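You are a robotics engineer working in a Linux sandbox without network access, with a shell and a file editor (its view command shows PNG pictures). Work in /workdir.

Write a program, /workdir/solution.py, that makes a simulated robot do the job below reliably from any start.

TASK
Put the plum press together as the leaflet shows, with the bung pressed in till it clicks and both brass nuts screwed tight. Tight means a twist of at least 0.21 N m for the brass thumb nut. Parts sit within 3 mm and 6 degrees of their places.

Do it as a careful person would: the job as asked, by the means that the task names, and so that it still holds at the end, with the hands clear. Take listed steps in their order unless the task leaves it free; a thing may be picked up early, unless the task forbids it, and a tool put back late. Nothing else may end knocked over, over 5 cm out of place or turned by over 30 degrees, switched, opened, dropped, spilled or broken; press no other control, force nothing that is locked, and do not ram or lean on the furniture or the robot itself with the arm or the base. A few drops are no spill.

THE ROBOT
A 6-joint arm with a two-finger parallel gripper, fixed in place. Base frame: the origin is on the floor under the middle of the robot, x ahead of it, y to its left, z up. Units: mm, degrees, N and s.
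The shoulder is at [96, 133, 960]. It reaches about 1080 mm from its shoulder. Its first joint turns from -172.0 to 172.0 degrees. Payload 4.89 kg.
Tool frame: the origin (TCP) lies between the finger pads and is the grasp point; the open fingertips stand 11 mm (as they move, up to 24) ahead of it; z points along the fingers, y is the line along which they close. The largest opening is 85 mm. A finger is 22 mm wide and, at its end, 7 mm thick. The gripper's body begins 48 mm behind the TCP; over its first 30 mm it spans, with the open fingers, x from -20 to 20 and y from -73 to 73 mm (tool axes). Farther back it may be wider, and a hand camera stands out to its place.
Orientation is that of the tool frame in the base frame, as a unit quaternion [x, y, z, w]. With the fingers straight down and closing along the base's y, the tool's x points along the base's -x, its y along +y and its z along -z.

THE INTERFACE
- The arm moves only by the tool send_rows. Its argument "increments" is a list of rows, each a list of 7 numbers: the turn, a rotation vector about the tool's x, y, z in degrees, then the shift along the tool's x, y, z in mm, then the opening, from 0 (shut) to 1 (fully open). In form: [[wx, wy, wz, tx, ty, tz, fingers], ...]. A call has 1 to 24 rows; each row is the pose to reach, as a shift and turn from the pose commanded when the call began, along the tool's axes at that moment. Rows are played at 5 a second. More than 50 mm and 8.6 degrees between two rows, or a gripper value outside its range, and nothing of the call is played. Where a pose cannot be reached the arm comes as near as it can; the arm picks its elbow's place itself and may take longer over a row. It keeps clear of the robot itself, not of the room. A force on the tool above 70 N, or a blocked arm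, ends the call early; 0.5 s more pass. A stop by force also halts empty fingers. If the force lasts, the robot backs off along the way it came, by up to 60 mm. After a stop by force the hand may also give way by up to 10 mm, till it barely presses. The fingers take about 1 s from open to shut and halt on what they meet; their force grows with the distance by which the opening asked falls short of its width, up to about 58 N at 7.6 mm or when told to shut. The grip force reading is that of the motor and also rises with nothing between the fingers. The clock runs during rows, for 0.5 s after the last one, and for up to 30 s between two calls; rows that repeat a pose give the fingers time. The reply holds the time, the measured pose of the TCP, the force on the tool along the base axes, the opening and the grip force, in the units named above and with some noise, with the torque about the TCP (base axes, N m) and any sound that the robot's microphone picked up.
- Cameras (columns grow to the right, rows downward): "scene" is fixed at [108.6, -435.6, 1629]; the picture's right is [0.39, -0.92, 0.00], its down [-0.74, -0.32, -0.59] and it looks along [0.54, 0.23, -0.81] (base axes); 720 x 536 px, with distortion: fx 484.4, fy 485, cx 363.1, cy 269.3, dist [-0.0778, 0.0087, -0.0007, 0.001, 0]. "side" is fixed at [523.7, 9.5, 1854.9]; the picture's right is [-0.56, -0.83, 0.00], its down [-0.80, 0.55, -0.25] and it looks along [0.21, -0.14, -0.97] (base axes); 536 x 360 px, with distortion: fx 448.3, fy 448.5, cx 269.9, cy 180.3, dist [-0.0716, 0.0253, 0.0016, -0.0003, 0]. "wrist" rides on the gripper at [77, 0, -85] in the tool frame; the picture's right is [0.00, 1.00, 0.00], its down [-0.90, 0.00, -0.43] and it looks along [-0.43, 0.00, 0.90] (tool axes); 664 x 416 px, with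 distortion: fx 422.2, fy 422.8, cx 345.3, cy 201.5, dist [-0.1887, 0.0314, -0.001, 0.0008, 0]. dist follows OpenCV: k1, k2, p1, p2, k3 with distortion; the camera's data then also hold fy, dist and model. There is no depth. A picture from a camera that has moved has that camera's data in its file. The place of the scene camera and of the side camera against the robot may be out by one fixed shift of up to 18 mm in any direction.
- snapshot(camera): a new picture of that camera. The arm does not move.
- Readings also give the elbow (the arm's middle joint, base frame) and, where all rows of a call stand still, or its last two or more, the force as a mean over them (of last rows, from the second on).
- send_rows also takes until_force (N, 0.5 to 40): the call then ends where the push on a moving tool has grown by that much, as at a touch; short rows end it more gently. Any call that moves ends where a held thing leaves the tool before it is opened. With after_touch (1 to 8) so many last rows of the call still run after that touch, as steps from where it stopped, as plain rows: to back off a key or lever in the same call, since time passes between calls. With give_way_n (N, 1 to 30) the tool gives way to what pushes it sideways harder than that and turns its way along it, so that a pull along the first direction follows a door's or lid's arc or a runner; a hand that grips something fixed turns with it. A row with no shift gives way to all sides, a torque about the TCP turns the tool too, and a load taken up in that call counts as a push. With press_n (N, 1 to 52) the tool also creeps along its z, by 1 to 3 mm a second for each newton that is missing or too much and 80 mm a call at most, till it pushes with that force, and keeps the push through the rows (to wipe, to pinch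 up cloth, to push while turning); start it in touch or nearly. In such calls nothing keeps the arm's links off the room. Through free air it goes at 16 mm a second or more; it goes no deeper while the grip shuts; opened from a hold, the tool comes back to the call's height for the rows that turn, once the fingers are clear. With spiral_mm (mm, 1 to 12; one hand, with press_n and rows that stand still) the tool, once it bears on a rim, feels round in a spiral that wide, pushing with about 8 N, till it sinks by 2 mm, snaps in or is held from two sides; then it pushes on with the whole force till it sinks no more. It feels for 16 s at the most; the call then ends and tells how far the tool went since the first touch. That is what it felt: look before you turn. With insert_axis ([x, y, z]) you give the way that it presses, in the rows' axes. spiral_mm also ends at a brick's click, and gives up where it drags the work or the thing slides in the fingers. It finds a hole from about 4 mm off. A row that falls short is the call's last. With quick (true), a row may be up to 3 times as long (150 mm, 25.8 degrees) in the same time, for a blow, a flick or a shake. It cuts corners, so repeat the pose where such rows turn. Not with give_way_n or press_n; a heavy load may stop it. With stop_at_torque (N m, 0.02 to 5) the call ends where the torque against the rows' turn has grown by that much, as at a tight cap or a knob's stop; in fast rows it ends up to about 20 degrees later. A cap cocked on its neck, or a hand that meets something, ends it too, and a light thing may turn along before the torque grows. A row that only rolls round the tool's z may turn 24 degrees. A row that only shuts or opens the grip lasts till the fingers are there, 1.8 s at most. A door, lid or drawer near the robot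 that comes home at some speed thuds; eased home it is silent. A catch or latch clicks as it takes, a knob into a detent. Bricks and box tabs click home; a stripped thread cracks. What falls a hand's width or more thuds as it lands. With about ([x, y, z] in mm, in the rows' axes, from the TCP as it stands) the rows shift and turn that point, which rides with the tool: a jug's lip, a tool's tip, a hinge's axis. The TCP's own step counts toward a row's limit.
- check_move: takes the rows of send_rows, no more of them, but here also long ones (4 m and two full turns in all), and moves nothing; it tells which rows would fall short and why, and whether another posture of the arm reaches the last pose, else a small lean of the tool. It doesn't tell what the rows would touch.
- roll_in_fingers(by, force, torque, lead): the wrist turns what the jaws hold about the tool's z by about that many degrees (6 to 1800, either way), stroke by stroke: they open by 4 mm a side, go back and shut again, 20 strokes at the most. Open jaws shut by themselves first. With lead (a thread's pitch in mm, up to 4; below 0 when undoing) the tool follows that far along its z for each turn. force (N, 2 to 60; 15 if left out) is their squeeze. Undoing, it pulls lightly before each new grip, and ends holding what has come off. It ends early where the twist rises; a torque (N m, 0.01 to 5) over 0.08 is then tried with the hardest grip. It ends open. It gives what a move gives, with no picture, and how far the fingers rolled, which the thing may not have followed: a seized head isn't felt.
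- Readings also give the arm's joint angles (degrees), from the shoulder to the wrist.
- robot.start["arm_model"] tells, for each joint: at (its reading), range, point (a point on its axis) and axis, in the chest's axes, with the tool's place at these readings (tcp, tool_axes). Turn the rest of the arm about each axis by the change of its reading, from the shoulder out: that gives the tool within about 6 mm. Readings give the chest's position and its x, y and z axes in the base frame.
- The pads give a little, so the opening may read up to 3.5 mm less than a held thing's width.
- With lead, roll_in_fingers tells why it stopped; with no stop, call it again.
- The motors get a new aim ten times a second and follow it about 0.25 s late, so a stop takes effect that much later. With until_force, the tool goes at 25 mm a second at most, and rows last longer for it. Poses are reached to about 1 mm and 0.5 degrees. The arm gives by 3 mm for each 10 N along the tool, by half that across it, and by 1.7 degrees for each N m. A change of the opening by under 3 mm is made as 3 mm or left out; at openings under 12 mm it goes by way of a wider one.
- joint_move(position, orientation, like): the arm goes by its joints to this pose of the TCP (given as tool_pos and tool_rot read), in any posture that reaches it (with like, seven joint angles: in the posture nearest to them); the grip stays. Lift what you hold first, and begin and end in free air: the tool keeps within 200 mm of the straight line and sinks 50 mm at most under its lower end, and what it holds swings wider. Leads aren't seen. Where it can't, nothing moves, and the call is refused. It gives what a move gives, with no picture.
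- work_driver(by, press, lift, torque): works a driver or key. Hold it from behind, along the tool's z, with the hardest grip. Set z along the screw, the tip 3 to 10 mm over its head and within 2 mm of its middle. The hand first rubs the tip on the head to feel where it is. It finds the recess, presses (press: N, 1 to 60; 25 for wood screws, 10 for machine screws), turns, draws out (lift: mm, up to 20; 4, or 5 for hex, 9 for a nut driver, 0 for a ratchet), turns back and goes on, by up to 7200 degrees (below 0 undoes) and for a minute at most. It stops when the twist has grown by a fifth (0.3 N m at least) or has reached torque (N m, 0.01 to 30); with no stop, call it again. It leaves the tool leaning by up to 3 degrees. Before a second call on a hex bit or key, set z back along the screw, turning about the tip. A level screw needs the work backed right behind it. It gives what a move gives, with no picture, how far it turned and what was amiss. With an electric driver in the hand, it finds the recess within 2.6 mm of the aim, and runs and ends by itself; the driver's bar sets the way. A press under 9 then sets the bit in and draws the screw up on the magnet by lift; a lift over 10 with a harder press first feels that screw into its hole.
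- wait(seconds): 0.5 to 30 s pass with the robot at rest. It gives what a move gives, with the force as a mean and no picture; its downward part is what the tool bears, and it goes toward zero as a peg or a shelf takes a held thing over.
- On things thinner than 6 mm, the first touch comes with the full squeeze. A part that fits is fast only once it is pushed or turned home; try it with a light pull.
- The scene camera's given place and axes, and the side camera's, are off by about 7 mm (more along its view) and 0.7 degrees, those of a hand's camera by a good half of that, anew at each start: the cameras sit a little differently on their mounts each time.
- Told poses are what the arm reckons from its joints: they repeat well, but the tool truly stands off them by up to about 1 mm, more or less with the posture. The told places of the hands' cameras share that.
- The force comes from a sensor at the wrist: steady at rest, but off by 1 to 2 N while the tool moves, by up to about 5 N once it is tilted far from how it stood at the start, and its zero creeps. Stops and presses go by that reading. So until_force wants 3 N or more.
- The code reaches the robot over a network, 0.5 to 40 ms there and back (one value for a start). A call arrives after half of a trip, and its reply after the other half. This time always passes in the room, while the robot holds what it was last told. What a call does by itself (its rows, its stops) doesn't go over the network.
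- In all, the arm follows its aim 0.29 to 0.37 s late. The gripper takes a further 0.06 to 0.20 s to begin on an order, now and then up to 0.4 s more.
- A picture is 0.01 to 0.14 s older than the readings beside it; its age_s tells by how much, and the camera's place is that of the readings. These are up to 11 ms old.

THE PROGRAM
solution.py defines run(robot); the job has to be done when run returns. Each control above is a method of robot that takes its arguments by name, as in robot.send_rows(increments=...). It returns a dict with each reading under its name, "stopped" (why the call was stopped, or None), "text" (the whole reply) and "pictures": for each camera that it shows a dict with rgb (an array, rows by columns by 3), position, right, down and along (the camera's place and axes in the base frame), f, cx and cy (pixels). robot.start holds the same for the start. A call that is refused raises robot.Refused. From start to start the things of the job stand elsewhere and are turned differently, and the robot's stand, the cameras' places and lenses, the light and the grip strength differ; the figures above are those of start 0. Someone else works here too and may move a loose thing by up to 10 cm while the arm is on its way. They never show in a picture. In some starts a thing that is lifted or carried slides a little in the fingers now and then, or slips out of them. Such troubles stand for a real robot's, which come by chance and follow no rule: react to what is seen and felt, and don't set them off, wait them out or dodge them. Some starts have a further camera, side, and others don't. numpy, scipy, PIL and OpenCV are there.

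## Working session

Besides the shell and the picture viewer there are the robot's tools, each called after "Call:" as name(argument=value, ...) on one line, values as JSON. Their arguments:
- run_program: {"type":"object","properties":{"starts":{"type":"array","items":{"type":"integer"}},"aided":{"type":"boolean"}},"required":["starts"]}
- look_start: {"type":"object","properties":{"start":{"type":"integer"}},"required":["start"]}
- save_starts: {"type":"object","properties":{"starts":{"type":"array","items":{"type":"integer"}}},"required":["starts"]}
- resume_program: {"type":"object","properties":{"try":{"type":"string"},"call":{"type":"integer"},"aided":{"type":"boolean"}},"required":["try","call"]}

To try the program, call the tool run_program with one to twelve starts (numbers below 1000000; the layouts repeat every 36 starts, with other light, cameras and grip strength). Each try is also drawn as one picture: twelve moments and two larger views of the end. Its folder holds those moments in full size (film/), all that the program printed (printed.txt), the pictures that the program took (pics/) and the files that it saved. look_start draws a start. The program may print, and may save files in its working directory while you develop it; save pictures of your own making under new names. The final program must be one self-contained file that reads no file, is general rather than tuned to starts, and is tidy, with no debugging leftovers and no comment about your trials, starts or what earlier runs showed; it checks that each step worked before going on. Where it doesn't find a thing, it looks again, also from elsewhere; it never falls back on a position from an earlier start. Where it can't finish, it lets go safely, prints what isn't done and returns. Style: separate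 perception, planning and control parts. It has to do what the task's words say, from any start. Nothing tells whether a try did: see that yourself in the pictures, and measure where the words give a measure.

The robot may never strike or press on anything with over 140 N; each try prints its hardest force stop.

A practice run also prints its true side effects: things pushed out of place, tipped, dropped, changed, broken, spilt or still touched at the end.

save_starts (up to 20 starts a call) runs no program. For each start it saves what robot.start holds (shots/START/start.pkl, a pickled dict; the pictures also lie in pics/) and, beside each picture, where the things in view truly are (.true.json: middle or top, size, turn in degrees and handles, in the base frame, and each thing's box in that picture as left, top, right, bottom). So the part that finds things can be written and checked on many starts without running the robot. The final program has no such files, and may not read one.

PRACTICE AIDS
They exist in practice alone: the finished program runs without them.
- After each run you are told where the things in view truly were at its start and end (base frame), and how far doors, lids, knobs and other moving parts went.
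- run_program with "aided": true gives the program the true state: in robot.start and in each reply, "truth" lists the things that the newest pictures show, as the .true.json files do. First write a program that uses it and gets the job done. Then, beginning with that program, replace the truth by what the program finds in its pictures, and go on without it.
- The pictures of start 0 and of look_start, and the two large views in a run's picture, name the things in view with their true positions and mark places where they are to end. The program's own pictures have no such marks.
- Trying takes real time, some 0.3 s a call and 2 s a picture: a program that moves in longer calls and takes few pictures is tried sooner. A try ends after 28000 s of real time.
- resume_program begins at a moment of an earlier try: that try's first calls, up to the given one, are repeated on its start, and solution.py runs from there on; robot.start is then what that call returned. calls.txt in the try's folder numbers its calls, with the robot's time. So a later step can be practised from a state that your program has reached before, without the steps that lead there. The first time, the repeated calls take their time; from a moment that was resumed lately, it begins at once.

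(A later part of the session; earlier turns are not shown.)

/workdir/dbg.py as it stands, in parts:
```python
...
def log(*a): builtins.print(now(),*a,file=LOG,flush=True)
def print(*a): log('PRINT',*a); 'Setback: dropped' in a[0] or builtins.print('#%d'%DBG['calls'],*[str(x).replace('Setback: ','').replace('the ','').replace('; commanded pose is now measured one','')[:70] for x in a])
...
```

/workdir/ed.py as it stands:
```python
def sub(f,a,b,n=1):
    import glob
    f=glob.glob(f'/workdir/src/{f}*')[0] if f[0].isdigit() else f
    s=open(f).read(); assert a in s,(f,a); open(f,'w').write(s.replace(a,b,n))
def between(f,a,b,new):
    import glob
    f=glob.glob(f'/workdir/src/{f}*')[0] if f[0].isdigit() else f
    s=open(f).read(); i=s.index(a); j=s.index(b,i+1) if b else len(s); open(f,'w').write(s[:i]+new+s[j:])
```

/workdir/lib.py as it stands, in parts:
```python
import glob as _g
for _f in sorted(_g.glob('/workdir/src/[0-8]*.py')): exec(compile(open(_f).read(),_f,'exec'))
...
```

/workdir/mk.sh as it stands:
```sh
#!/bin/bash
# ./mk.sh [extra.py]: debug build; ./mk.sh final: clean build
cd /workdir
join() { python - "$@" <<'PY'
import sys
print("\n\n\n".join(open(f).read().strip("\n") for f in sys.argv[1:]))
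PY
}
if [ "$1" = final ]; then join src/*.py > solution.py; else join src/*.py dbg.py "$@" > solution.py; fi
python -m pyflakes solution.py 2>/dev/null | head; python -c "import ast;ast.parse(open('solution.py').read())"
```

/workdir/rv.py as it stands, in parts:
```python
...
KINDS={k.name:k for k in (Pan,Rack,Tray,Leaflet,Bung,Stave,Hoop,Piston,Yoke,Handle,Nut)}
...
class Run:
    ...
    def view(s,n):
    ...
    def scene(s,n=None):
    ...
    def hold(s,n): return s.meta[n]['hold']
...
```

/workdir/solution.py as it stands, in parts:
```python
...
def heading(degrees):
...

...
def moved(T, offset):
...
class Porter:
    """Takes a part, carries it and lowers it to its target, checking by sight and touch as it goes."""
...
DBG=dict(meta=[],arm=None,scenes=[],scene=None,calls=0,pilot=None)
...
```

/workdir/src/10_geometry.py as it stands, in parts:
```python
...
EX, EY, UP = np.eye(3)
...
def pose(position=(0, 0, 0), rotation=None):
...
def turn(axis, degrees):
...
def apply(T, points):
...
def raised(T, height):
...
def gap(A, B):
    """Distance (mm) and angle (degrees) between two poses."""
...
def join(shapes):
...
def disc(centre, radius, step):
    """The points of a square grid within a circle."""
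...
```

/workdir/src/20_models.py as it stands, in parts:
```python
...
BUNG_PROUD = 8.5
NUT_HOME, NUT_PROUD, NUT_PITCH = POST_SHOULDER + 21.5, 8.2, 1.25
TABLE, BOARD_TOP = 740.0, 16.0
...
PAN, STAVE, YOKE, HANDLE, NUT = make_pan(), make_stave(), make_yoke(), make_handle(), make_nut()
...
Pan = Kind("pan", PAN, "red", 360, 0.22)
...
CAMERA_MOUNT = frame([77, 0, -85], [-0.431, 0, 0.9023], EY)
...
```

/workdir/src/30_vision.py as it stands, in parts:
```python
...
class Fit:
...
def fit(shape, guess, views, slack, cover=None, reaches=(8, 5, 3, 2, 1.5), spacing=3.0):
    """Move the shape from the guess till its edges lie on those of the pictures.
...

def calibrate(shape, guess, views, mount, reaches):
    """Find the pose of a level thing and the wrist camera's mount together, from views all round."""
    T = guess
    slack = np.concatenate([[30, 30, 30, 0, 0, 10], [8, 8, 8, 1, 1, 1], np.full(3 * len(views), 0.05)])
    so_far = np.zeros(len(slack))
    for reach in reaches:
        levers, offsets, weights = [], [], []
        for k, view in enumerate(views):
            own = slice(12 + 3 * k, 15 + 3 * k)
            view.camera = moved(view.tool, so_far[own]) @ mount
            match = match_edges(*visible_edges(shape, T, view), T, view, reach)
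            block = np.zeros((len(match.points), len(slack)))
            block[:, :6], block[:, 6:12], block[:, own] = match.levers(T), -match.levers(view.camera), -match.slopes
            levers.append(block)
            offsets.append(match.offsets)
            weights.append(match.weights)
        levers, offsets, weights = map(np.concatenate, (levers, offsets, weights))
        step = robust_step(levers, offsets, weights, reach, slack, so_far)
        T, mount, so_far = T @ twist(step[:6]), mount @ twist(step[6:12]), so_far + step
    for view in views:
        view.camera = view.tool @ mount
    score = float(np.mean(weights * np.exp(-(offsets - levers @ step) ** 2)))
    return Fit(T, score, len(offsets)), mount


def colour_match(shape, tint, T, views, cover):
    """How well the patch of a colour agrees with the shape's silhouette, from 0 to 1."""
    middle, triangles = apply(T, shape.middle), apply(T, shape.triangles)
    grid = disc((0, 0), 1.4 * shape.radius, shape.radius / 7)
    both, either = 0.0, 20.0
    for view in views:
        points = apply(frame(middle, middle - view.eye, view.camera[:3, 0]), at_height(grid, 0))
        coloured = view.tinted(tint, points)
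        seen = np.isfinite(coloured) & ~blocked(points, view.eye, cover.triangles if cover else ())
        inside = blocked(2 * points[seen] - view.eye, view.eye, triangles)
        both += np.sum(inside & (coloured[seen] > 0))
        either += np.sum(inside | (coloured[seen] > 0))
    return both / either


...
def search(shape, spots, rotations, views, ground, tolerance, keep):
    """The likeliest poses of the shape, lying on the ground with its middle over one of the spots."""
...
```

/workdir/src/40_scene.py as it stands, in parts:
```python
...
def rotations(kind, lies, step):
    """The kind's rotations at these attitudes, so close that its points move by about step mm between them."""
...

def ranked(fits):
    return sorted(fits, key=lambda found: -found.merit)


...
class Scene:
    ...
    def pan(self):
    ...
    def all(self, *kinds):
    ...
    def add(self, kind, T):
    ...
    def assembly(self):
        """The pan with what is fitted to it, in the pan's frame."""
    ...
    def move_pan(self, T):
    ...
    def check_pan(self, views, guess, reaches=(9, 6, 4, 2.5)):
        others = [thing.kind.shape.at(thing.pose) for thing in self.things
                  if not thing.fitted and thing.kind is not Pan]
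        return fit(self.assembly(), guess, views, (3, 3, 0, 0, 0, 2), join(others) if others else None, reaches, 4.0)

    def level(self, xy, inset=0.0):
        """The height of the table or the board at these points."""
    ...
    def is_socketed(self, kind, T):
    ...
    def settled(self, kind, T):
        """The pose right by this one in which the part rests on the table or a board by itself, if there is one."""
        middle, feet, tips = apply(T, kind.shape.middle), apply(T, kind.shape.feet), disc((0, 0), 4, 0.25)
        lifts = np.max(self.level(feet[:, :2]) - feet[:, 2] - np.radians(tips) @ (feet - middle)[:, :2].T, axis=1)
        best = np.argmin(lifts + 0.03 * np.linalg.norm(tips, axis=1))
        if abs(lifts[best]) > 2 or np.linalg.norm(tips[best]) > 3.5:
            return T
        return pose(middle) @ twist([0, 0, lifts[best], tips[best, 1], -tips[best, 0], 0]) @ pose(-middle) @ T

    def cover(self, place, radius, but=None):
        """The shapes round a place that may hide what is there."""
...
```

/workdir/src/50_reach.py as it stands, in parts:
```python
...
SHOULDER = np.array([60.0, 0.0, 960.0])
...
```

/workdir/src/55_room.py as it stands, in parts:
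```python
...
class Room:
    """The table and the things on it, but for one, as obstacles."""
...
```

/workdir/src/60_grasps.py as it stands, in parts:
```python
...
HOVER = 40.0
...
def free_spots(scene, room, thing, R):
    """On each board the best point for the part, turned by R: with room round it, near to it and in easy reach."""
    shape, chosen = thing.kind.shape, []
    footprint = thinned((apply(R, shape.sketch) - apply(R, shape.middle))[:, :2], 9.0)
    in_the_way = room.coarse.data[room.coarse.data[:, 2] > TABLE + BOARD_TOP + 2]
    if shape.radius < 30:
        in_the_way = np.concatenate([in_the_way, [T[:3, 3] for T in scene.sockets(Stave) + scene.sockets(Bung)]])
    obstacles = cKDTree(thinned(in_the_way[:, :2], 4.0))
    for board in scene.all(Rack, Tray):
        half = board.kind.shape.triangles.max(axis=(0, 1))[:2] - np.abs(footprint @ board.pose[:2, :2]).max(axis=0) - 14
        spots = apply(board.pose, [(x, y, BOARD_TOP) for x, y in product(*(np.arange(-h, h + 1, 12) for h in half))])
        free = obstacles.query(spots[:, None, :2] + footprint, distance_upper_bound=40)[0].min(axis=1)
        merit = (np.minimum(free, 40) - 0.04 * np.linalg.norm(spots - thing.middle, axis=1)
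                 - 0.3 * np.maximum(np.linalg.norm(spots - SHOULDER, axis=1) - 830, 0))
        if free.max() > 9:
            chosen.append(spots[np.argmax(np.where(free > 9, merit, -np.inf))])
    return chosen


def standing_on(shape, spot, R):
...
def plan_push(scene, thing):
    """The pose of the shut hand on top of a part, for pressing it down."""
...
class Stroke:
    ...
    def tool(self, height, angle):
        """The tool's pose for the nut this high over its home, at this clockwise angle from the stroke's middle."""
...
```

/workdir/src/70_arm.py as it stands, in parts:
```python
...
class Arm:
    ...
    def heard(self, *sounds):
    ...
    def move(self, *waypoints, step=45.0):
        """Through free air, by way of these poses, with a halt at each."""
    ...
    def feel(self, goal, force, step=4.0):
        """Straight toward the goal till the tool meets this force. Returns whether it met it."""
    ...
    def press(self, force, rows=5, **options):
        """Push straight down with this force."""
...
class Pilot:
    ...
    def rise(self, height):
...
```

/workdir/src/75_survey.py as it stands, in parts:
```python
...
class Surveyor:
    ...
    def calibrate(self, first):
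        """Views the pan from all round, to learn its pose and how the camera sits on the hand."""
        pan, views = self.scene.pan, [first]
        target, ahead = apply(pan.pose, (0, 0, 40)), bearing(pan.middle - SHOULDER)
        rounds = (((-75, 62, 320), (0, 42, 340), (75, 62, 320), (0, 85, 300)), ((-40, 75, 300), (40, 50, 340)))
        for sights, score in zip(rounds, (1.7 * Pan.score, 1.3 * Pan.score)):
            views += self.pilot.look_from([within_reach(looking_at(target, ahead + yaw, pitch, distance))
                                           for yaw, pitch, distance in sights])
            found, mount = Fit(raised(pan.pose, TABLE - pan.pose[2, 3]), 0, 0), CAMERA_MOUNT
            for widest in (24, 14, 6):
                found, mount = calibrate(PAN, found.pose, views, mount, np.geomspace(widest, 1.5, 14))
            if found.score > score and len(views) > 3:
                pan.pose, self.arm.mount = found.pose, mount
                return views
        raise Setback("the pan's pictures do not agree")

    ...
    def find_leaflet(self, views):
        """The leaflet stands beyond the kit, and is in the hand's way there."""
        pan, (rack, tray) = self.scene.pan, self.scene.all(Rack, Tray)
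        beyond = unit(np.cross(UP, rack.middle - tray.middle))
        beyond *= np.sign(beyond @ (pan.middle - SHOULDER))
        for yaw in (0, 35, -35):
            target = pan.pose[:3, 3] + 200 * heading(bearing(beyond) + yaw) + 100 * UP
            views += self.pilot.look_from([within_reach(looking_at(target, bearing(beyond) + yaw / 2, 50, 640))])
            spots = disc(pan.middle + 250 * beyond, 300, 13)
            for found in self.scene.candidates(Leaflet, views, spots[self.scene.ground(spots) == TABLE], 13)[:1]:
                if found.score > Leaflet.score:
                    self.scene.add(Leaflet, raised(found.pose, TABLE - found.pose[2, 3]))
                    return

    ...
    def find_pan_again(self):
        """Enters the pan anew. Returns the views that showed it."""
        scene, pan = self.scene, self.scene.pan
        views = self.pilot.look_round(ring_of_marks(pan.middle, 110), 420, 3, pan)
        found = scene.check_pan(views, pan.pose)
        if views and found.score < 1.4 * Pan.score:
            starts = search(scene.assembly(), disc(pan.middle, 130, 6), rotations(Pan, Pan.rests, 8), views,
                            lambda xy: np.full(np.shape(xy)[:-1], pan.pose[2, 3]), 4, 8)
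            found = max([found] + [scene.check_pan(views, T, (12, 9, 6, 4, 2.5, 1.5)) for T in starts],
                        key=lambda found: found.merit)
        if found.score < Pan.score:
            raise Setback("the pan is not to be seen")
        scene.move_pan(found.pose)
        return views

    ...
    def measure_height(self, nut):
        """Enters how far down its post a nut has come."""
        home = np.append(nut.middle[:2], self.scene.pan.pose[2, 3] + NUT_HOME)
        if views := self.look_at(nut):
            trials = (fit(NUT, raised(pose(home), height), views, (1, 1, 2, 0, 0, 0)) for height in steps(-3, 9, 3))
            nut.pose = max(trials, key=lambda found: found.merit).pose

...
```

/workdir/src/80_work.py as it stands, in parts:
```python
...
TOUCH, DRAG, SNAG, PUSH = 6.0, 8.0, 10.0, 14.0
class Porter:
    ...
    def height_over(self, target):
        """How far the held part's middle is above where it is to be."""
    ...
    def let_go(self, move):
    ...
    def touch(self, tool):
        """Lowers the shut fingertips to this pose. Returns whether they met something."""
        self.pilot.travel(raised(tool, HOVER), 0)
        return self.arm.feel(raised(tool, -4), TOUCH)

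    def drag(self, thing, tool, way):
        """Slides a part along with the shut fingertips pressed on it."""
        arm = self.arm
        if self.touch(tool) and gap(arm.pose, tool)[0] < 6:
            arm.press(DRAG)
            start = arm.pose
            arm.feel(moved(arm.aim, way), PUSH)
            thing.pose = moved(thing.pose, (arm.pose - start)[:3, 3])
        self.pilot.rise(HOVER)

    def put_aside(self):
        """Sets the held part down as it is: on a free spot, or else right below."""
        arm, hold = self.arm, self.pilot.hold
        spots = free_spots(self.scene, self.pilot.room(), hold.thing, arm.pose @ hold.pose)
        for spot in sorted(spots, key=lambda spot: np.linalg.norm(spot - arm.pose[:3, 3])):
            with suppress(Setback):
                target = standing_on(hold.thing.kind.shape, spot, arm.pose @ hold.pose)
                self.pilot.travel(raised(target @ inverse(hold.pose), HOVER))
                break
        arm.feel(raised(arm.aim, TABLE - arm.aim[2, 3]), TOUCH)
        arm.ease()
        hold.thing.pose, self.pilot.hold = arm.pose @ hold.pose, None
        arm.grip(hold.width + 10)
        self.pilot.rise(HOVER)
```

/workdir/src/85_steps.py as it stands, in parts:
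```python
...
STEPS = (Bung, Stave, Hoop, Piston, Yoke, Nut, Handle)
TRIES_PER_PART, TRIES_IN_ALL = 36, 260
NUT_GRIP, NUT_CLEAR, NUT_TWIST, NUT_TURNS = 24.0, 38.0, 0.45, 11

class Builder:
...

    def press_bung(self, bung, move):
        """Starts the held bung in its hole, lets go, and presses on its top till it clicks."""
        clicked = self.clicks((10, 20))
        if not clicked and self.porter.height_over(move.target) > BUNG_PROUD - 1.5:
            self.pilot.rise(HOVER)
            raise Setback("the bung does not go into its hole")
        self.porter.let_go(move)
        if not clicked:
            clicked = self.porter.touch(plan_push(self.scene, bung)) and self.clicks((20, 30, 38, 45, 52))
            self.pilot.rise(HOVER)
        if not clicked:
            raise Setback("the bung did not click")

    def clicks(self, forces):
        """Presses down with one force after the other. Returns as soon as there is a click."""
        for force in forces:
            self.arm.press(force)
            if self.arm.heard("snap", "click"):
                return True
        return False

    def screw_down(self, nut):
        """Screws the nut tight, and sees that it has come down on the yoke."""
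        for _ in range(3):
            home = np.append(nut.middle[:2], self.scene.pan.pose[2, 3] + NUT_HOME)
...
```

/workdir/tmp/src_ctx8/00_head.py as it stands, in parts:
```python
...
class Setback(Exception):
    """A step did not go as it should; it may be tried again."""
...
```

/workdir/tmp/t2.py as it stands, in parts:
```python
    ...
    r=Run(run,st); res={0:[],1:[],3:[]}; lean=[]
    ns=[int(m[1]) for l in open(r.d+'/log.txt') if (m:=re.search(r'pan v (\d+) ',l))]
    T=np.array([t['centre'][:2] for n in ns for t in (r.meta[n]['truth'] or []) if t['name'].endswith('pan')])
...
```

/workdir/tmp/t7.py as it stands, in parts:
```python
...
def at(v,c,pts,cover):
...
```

```bash
cd /workdir; python - <<'E'
import glob,cv2,numpy as np
fs=sorted(glob.glob('runs/033_start221237/pics/*_wrist.png')); print(len(fs),fs[-11:][:3])
ims=[(255*(cv2.imread(f)/255)**.6).astype(np.uint8) for f in (fs[-10],fs[-9])]
cv2.imwrite('tmp/a.png',np.hstack(ims))
E
```

```text
10 ['runs/033_start221237/pics/199_wrist.png', 'runs/033_start221237/pics/202_wrist.png', 'runs/033_start221237/pics/204_wrist.png']
```

View /workdir/tmp/a.png

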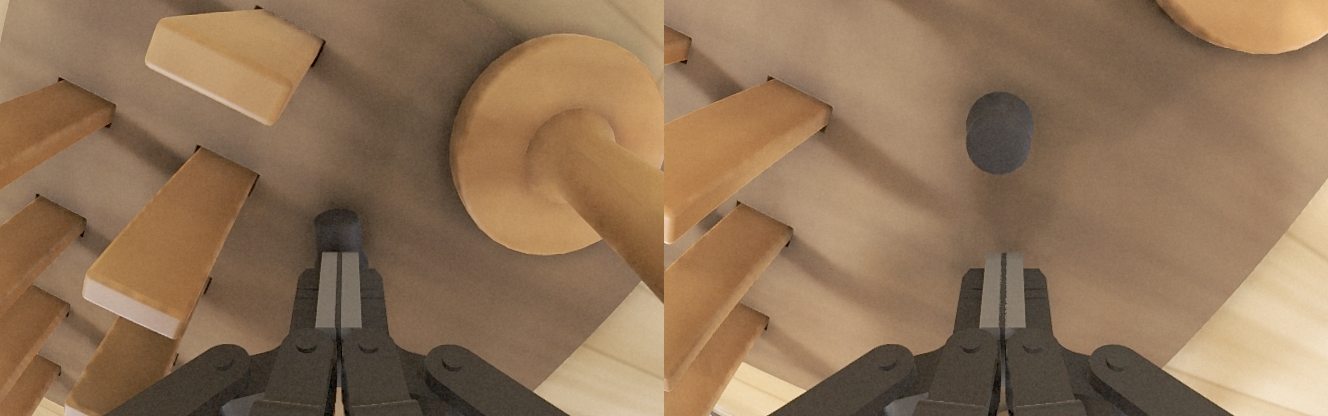

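```bash
cd /workdir; export OMP_NUM_THREADS=1 OPENBLAS_NUM_THREADS=1; cat > tmp/t6.py <<'E'
import sys; sys.path.insert(0,'/workdir')
from rv import *
import re,lib,inspect
src=open('/workdir/src/30_vision.py').read(); src=src[src.index('def calibrate('):src.index('def colour_match')]
def variant(z,own):
    g=dict(vars(lib)); exec(src.replace('[30, 30, 30, 0, 0, 10]','[30, 30, %s, 0, 0, 10]'%z).replace('0.05)','%s)'%own),g); return g['calibrate']
V={'now':(variant(30,.05),None),'fix':(variant(0,.05),739.3),'fix.2':(variant(0,.2),739.3),'free.2':(variant(30,.2),None)}
tot={k:[] for k in V}
for run,st in ((31,221237),(31,756458),(28,12),(28,18),(28,20),(28,21),(28,22),(28,25),(28,26),(28,32),(24,2),(19,34),(19,28),(19,29)):
    r=Run(run,st); L=open(r.d+'/log.txt').read().split('\n')
    last=int([re.search(r'#(\d+)',l)[1] for l in L if ' calib ' in l][-1]); ns=[n for n in r.meta if n<=last][-5:]
    first=[k for k,l in enumerate(L) if 'PLAN' in l][0]; n0=int(re.search(r'#(\d+)',L[first])[1]); n1=[n for n in r.meta if n>n0][0]; sc=r.scene(n1)
    jobs=[(m[1],list(map(int,m[2].split(',')))) for l in L[:first] if (m:=re.search(r'cand (nut|bung|handle|piston|hoop) v (\d+,\d+,\d+) ',l))]
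    line='%d %6d'%(run,st)
    for k,(cal,z) in V.items():
        vs=[r.view(n) for n in ns]; T=raised(sc.pan.pose,(z or 740)-sc.pan.pose[2,3]); mount=CAMERA_MOUNT
        for w in (24,14,6): f,mount=cal(PAN,T,vs,mount,np.geomspace(w,1.5,14)); T=f.pose
        r.mount=mount; errs=[]
        for name,vn in jobs:
            kind=KINDS[name]; vs=[r.view(n) for n in vn]; c=np.mean([apply(v.camera,(0,0,170+1.6*kind.shape.radius)) for v in vs],axis=0)
            t=min(sc.all(kind),key=lambda t:np.linalg.norm(t.middle-c))
            if np.linalg.norm(t.middle-c)>15: continue
            g=fit(kind.shape,t.pose,vs,(5,5,5,15,15,0 if not kind.period else 10),sc.cover(t.middle,30,t),(8,5,3,2,1.5))
            feet=apply(g.pose,kind.shape.feet); errs.append(np.min(feet[:,2]-sc.level(feet[:,:2])) if not sc.is_socketed(kind,g.pose) else np.nan)
        errs=np.array(errs); tot[k]+=list(errs); line+=' | %s %.1f %.2f dz %.1f'%(k,T[2,3],f.score,np.nanmedian(errs))
    print(line,flush=True)
for k in V: a=np.array(tot[k]); a=a[np.abs(a)<5]; print(k,'mean %.2f sd %.2f'%(a.mean(),a.std()))
E
python tmp/t6.py
```

```text
31 221237 | now 740.9 0.55 dz 2.0 | fix 739.3 0.53 dz 0.8 | fix.2 739.3 0.56 dz 0.4 | free.2 740.9 0.56 dz 1.9
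31 756458 | now 741.0 0.53 dz 1.4 | fix 739.3 0.50 dz 0.2 | fix.2 739.3 0.53 dz -0.1 | free.2 740.9 0.54 dz 1.3
28     12 | now 739.4 0.55 dz -0.9 | fix 739.3 0.55 dz -1.0 | fix.2 739.3 0.56 dz -0.9 | free.2 739.5 0.56 dz -0.8
28     18 | now 739.5 0.54 dz -0.6 | fix 739.3 0.54 dz -0.7 | fix.2 739.3 0.54 dz -0.7 | free.2 739.6 0.54 dz -0.5
28     20 | now 740.9 0.56 dz 0.9 | fix 739.3 0.53 dz -0.4 | fix.2 739.3 0.56 dz -0.6 | free.2 740.8 0.56 dz 0.8
28     21 | now 738.7 0.53 dz -0.9 | fix 739.3 0.53 dz -0.5 | fix.2 739.3 0.53 dz -0.5 | free.2 738.8 0.53 dz -0.9
28     22 | now 739.3 0.59 dz -0.3 | fix 739.3 0.59 dz -0.3 | fix.2 739.3 0.59 dz -0.2 | free.2 739.3 0.59 dz -0.2
28     25 | now 739.0 0.47 dz -1.0 | fix 739.3 0.48 dz -0.7 | fix.2 739.3 0.49 dz -0.6 | free.2 739.4 0.49 dz -0.6
28     26 | now 739.6 0.58 dz -0.4 | fix 739.3 0.58 dz -0.7 | fix.2 739.3 0.58 dz -0.7 | free.2 739.7 0.58 dz -0.3
28     32 | now 738.7 0.54 dz -1.9 | fix 739.3 0.54 dz -1.4 | fix.2 739.3 0.55 dz -1.1 | free.2 738.8 0.55 dz -1.6
24      2 | now 740.7 0.52 dz 0.8 | fix 739.3 0.50 dz -0.3 | fix.2 739.3 0.53 dz -0.4 | free.2 740.7 0.53 dz 0.7
19     34 | now 740.4 0.55 dz 0.4 | fix 739.3 0.54 dz -0.3 | fix.2 739.3 0.55 dz -0.5 | free.2 740.4 0.56 dz 0.4
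19     28 | now 740.6 0.49 dz 0.3 | fix 739.3 0.47 dz -0.5 | fix.2 739.3 0.49 dz -0.7 | free.2 740.6 0.49 dz 0.4
19     29 | now 740.4 0.60 dz 0.4 | fix 739.3 0.58 dz -0.6 | fix.2 739.3 0.60 dz -0.7 | free.2 740.4 0.60 dz 0.3
now mean 0.04 sd 1.01
fix mean -0.44 sd 0.57
fix.2 mean -0.49 sd 0.47
free.2 mean 0.09 sd 0.91
```

```bash
cd /workdir; export OMP_NUM_THREADS=1 OPENBLAS_NUM_THREADS=1; python - <<'E'
s=open('tmp/t6.py').read()
s=s.replace("V={'now':(variant(30,.05),None),'fix':(variant(0,.05),739.3),'fix.2':(variant(0,.2),739.3),'free.2':(variant(30,.2),None)}","V={'now':(variant(30,.05),None),'f.1':(variant(0,.1),740),'f.2':(variant(0,.2),740),'f.5':(variant(0,.5),740)}; lat={k:[] for k in V}")
s=s.replace("        errs=np.array(errs);","""        pv=[int(m[1]) for l in L if (m:=re.search(r'pan v (\\d+) ',l))][:6]; d=[]
        for n in pv:
            if n in r.meta and r.scene(n).all(Pan):
                s2=r.scene(n); s2.move_pan(T); v=r.view(n); h=r.hold(n)
                if h: s2.things[h[0]].pose=v.tool@h[1]
                g=fit(s2.assembly(),T,[v],(3,3,1,0,0,2),join([t.kind.shape.at(t.pose) for t in s2.things if not t.fitted and t.kind is not Pan]),(9,6,4,2.5),4.0); d.append((g.pose-T)[:3,3])
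        d=np.array(d); d=d[np.linalg.norm(d[:,:2],axis=1)<3]; lat[k]+=list(d)
        errs=np.array(errs);""")
s=s.replace("    print(line,flush=True)","")
s+="\nfor k in V: print(k,'lateral rms %.2f'%np.sqrt(np.mean(np.sum(np.array(lat[k])[:,:2]**2,axis=1))),'z %.2f %.2f'%(np.mean(np.array(lat[k])[:,2]),np.std(np.array(lat[k])[:,2])),len(lat[k]))"
open('tmp/t7.py','w').write(s)
E
python tmp/t7.py
```

```text
now mean 0.04 sd 1.01
f.1 mean 0.09 sd 0.51
f.2 mean 0.10 sd 0.46
f.5 mean 0.14 sd 0.39
now lateral rms 0.58 z -0.09 0.30 70
f.1 lateral rms 0.55 z -0.07 0.32 70
f.2 lateral rms 0.53 z -0.07 0.30 70
f.5 lateral rms 0.48 z -0.04 0.28 70
```

```bash
cd /workdir; export OMP_NUM_THREADS=1 OPENBLAS_NUM_THREADS=1; cat > tmp/t8.py <<'E'
import sys; sys.path.insert(0,'/workdir')
from rv import *
import re,lib,glob,os
src=open('/workdir/src/30_vision.py').read(); src=src[src.index('def calibrate('):src.index('def colour_match')]
def variant(z,own):
    g=dict(vars(lib)); exec(src.replace('[30, 30, 30, 0, 0, 10]','[30, 30, %s, 0, 0, 10]'%z).replace('0.05)','%s)'%own),g); return g['calibrate']
V={'now':variant(30,.05),'f.5':variant(0,.5)}; seen=set(); out=[]
for f in sorted(glob.glob('runs/0[123][0-9]_*/meta.pkl'))[::-1]:
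    run,st=int(f[5:8]),int(f[14:-9]); L=open(f[:-8]+'log.txt').read().split('\n'); c=[int(re.search(r'#(\d+)',l)[1]) for l in L if ' calib ' in l]
    if st in seen or not c: continue
    try: r=Run(run,st); ns=[n for n in r.meta if n<=c[0]][-5:]; T0=r.scene(ns[-1]).pan.pose
    except Exception as e: continue
    seen.add(st); res=[]
    for k,cal in V.items():
        vs=[r.view(n) for n in ns]; T=raised(T0,740-T0[2,3]); mount=CAMERA_MOUNT
        for w in (24,14,6): g,mount=cal(PAN,T,vs,mount,np.geomspace(w,1.5,14)); T=g.pose
        res.append((g,mount))
    out.append((st,res[0][0].score,res[1][0].score,np.linalg.norm((res[0][0].pose-res[1][0].pose)[:2,3]),*gap(res[0][1],res[1][1]),np.linalg.norm((T0-T)[:2,3])))
a=np.array(out); np.set_printoptions(precision=2,suppress=True); print(len(a)); print('min',a.min(axis=0)); print('mean',a.mean(axis=0)); print('max',a.max(axis=0))
E
python tmp/t8.py
```

```text
Traceback (most recent call last):
  File "/workdir/tmp/t8.py", line 9, in <module>
    run,st=int(f[5:8]),int(f[14:-9]); L=open(f[:-8]+'log.txt').read().split('\n'); c=[int(re.search(r'#(\d+)',l)[1]) for l in L if ' calib ' in l]
                                        ~~~~^^^^^^^^^^^^^^^^^^
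FileNotFoundError: [Errno 2] No such file or directory: 'runs/015_start28/log.txt'
```

```bash
cd /workdir; export OMP_NUM_THREADS=1 OPENBLAS_NUM_THREADS=1; sed -i "s#glob.glob('runs/0\[123\]\[0-9\]_\*/meta.pkl'))\[::-1\]:#glob.glob('runs/0[123][0-9]_*/meta.pkl'))[::-1]:\n    if not os.path.exists(f[:-8]+'log.txt'): continue#" tmp/t8.py; python tmp/t8.py
```

```text
38
min [0.   0.43 0.43 0.   0.2  0.01 0.68]
mean [25745.39     0.52     0.53     0.08     0.68     0.09     4.72]
max [756458.        0.6       0.6       0.18      1.98      0.29     11.7 ]
```

```bash
cd /workdir; export OMP_NUM_THREADS=1 OPENBLAS_NUM_THREADS=1; grep -n "30, 30, 30" src/*.py; python - <<'E'
from ed import *
sub('30','''    """Find the pose of a level thing and the wrist camera's mount together, from views all round."""''','''    """Find the pose of a thing on the table and the wrist camera's mount together, from views all round."""''')
sub('30','[[30, 30, 30, 0, 0, 10], [8, 8, 8, 1, 1, 1], np.full(3 * len(views), 0.05)]','[[30, 30, 0, 0, 0, 10], [8, 8, 8, 1, 1, 1], np.full(3 * len(views), 0.5)]')
sub('40','''        return fit(self.assembly(), guess, views, (3, 3, 0, 0, 0, 2), join(others) if others else None, reaches, 4.0)
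''','''        found = fit(self.assembly(), guess, views, (3, 3, 1, 0, 0, 2), join(others) if others else None, reaches, 4.0)
        return Fit(on_table(found.pose), found.score, found.count)
''')
sub('40','''def ranked(''','''def on_table(T):
    return raised(T, TABLE - T[2, 3])


def ranked(''')
sub('40','if abs(lifts[best]) > 2 or','if abs(lifts[best]) > 3 or')
sub('75','Fit(raised(pan.pose, TABLE - pan.pose[2, 3]), 0, 0)','Fit(on_table(pan.pose), 0, 0)')
sub('75','raised(found.pose, TABLE - found.pose[2, 3])','on_table(found.pose)')
sub('75','''            starts = search(scene.assembly(), disc(pan.middle, 130, 6), rotations(Pan, Pan.rests, 8), views,
                            lambda xy: np.full(np.shape(xy)[:-1], pan.pose[2, 3]), 4, 8)''','''            starts = search(scene.assembly(), disc(pan.middle, 130, 6), rotations(Pan, Pan.rests, 8), views,
                            lambda xy: np.full(np.shape(xy)[:-1], TABLE), 4, 8)''')
sub('75','self.scene.pan.pose[2, 3] + NUT_HOME','TABLE + NUT_HOME')
sub('85','self.scene.pan.pose[2, 3] + NUT_HOME','TABLE + NUT_HOME')
sub('80','self.arm.feel(raised(tool, -4), TOUCH)','self.arm.feel(raised(tool, -7), TOUCH)')
sub('80','gap(arm.pose, tool)[0] < 6:','gap(arm.pose, tool)[0] < 8:')
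between('85','    def press_bung(','    def clicks(','''    def press_bung(self, bung, move):
        """Starts the held bung in its hole, lets go, and presses on its top till it clicks."""
        clicked = self.start_bung(move.target)
        self.porter.let_go(move)
        if not clicked:
            clicked = self.porter.touch(plan_push(self.scene, bung)) and self.clicks((20, 30, 38, 45, 52))
            self.pilot.rise(HOVER)
        if not clicked:
            raise Setback("the bung did not click")

    def start_bung(self, target):
        """Pushes the held bung in till it holds, feeling for the hole if need be. Returns whether it has clicked."""
        touched = self.porter.height_over(target)
        for spiral in (0, 6):
            if spiral:
                self.arm.press(10, rows=3, spiral_mm=spiral)
            if self.arm.heard(*CLICKS) or self.clicks((10, 20)):
                return True
            if self.porter.height_over(target) < max(touched - 1.8, BUNG_PROUD - 2.5):
                return False
        self.pilot.rise(HOVER)
        raise Setback("the bung does not go into its hole")

''')
sub('85','self.arm.heard("snap", "click")','self.arm.heard(*CLICKS)')
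sub('85','TRIES_PER_PART, TRIES_IN_ALL = 36, 260\n','CLICKS = ("snap", "click")\nTRIES_PER_PART, TRIES_IN_ALL = 36, 260\n')
sub('60','''    """On each board the best point for the part, turned by R: with room round it, near to it and in easy reach."""''','''    """Each board's best point for the part turned by R, the better first: open, near to it and in easy reach."""''')
sub('60','''distance_upper_bound=40)[0].min(axis=1)
        merit = (np.minimum(free, 40)''','''distance_upper_bound=70)[0].min(axis=1)
        merit = (np.minimum(free, 70)''')
sub('60','''        if free.max() > 9:
            chosen.append(spots[np.argmax(np.where(free > 9, merit, -np.inf))])
    return chosen
''','''        if free.max() > 9:
            best = np.argmax(np.where(free > 9, merit, -np.inf))
            chosen[merit[best]] = spots[best]
    return [chosen[merit] for merit in sorted(chosen, reverse=True)]
''')
sub('60','shape, chosen = thing.kind.shape, []','shape, chosen = thing.kind.shape, {}')
sub('80','''        spots = free_spots(self.scene, self.pilot.room(), hold.thing, arm.pose @ hold.pose)
        for spot in sorted(spots, key=lambda spot: np.linalg.norm(spot - arm.pose[:3, 3])):
''','''        for spot in free_spots(self.scene, self.pilot.room(), hold.thing, arm.pose @ hold.pose):
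''')
E
grep -n "pose\[2, 3\]" src/*.py; awk 'length>120{print FILENAME":"FNR": "length}' src/*.py; cat > tmp/t9.py <<'E'
import sys; sys.path.insert(0,'/workdir')
from rv import *
for run,st in ((31,221237),(31,756458),(28,18),(28,20),(28,21),(28,22),(28,26),(28,12)):
    r=Run(run,st); L=open(r.d+'/log.txt').read().split('\n'); import re
    n0=int(re.search(r'#(\d+)',[l for l in L if 'PLAN' in l][0])[1]); sc=r.scene([n for n in r.meta if n>n0][0]); out=[]
    for t in sc.all(Bung,Nut,Handle,Hoop,Piston)+sc.all(Stave)[:1]:
        room=Room(sc,t); R=t.pose if t.kind is not Stave else turn(EX,90); s=free_spots(sc,room,t,R)
        out.append((t.kind.name,[(int(np.linalg.norm(p-SHOULDER)),int(cKDTree(room.coarse.data[room.coarse.data[:,2]>760][:,:2]).query(p[:2])[0])) for p in s]))
    print(st,out)
E
python tmp/t9.py
```

```text
src/30_vision.py:294:    slack = np.concatenate([[30, 30, 30, 0, 0, 10], [8, 8, 8, 1, 1, 1], np.full(3 * len(views), 0.05)])
221237 [('hoop', [(948, 93)]), ('piston', [(884, 113), (671, 63)]), ('handle', [(727, 34), (863, 27)]), ('nut', [(723, 51), (923, 76)]), ('nut', [(712, 60), (923, 76)]), ('bung', [(720, 55), (928, 74)]), ('stave', [(940, 73), (670, 64)])]
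756458 [('hoop', [(1003, 91)]), ('piston', [(961, 113)]), ('handle', [(700, 33), (864, 20)]), ('nut', [(666, 42), (853, 17)]), ('nut', [(666, 42), (962, 60)]), ('bung', [(650, 50), (853, 26)]), ('stave', [(973, 57)])]
18 [('hoop', [(896, 92)]), ('piston', [(832, 113)]), ('handle', [(713, 31), (826, 36)]), ('nut', [(665, 53), (843, 66)]), ('bung', [(665, 53), (832, 57)]), ('nut', [(845, 66), (666, 54)]), ('stave', [(854, 55), (773, 37)])]
20 [('hoop', [(929, 91)]), ('piston', [(860, 113), (613, 52)]), ('handle', [(630, 33), (775, 20)]), ('nut', [(649, 50), (828, 54)]), ('nut', [(609, 48), (826, 53)]), ('bung', [(587, 54), (826, 54)]), ('stave', [(819, 52), (611, 46)])]
21 [('hoop', []), ('piston', [(882, 113)]), ('handle', [(538, 33), (776, 20)]), ('nut', [(508, 53), (810, 40)]), ('nut', [(497, 53), (811, 41)]), ('bung', [(498, 50), (893, 59)]), ('stave', [(516, 41), (919, 36)])]
22 [('hoop', []), ('handle', [(680, 33), (840, 54)]), ('nut', [(650, 54), (881, 87)]), ('nut', [(881, 86), (656, 32)]), ('bung', [(878, 89), (669, 34)]), ('piston', [(878, 113)]), ('stave', [(881, 54), (678, 30)])]
26 [('hoop', [(1002, 91)]), ('piston', [(960, 113)]), ('handle', [(699, 33), (862, 21)]), ('nut', [(654, 42), (961, 61)]), ('nut', [(665, 42), (961, 61)]), ('bung', [(649, 50), (852, 26)]), ('stave', [(964, 56)])]
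12 [('hoop', [(864, 91)]), ('piston', [(805, 85)]), ('handle', [(526, 33), (827, 46)]), ('nut', [(815, 53), (509, 42)]), ('nut', [(486, 41), (815, 52)]), ('bung', [(481, 37), (814, 54)]), ('stave', [(824, 44), (509, 24)])]
```

```bash
cd /workdir; cat > tmp/x2.py <<'E'
def _study(s,move):
    g=_study0(s,move)
    if s.pilot.hold.thing.kind is Bung and move.final:
        DBG.setdefault('off',4.0*heading(int(s.arm.robot.start['pictures']['scene']['rgb'].sum())%360)); g=moved(g,DBG['off'])
    return g
_study0=Porter.study; Porter.study=_study
E
./mk.sh tmp/x2.py; grep -n "^RATE" solution.py; python -c "import ast;ast.parse(open('solution.py').read())"
```

```text
2479:RATE=0
```

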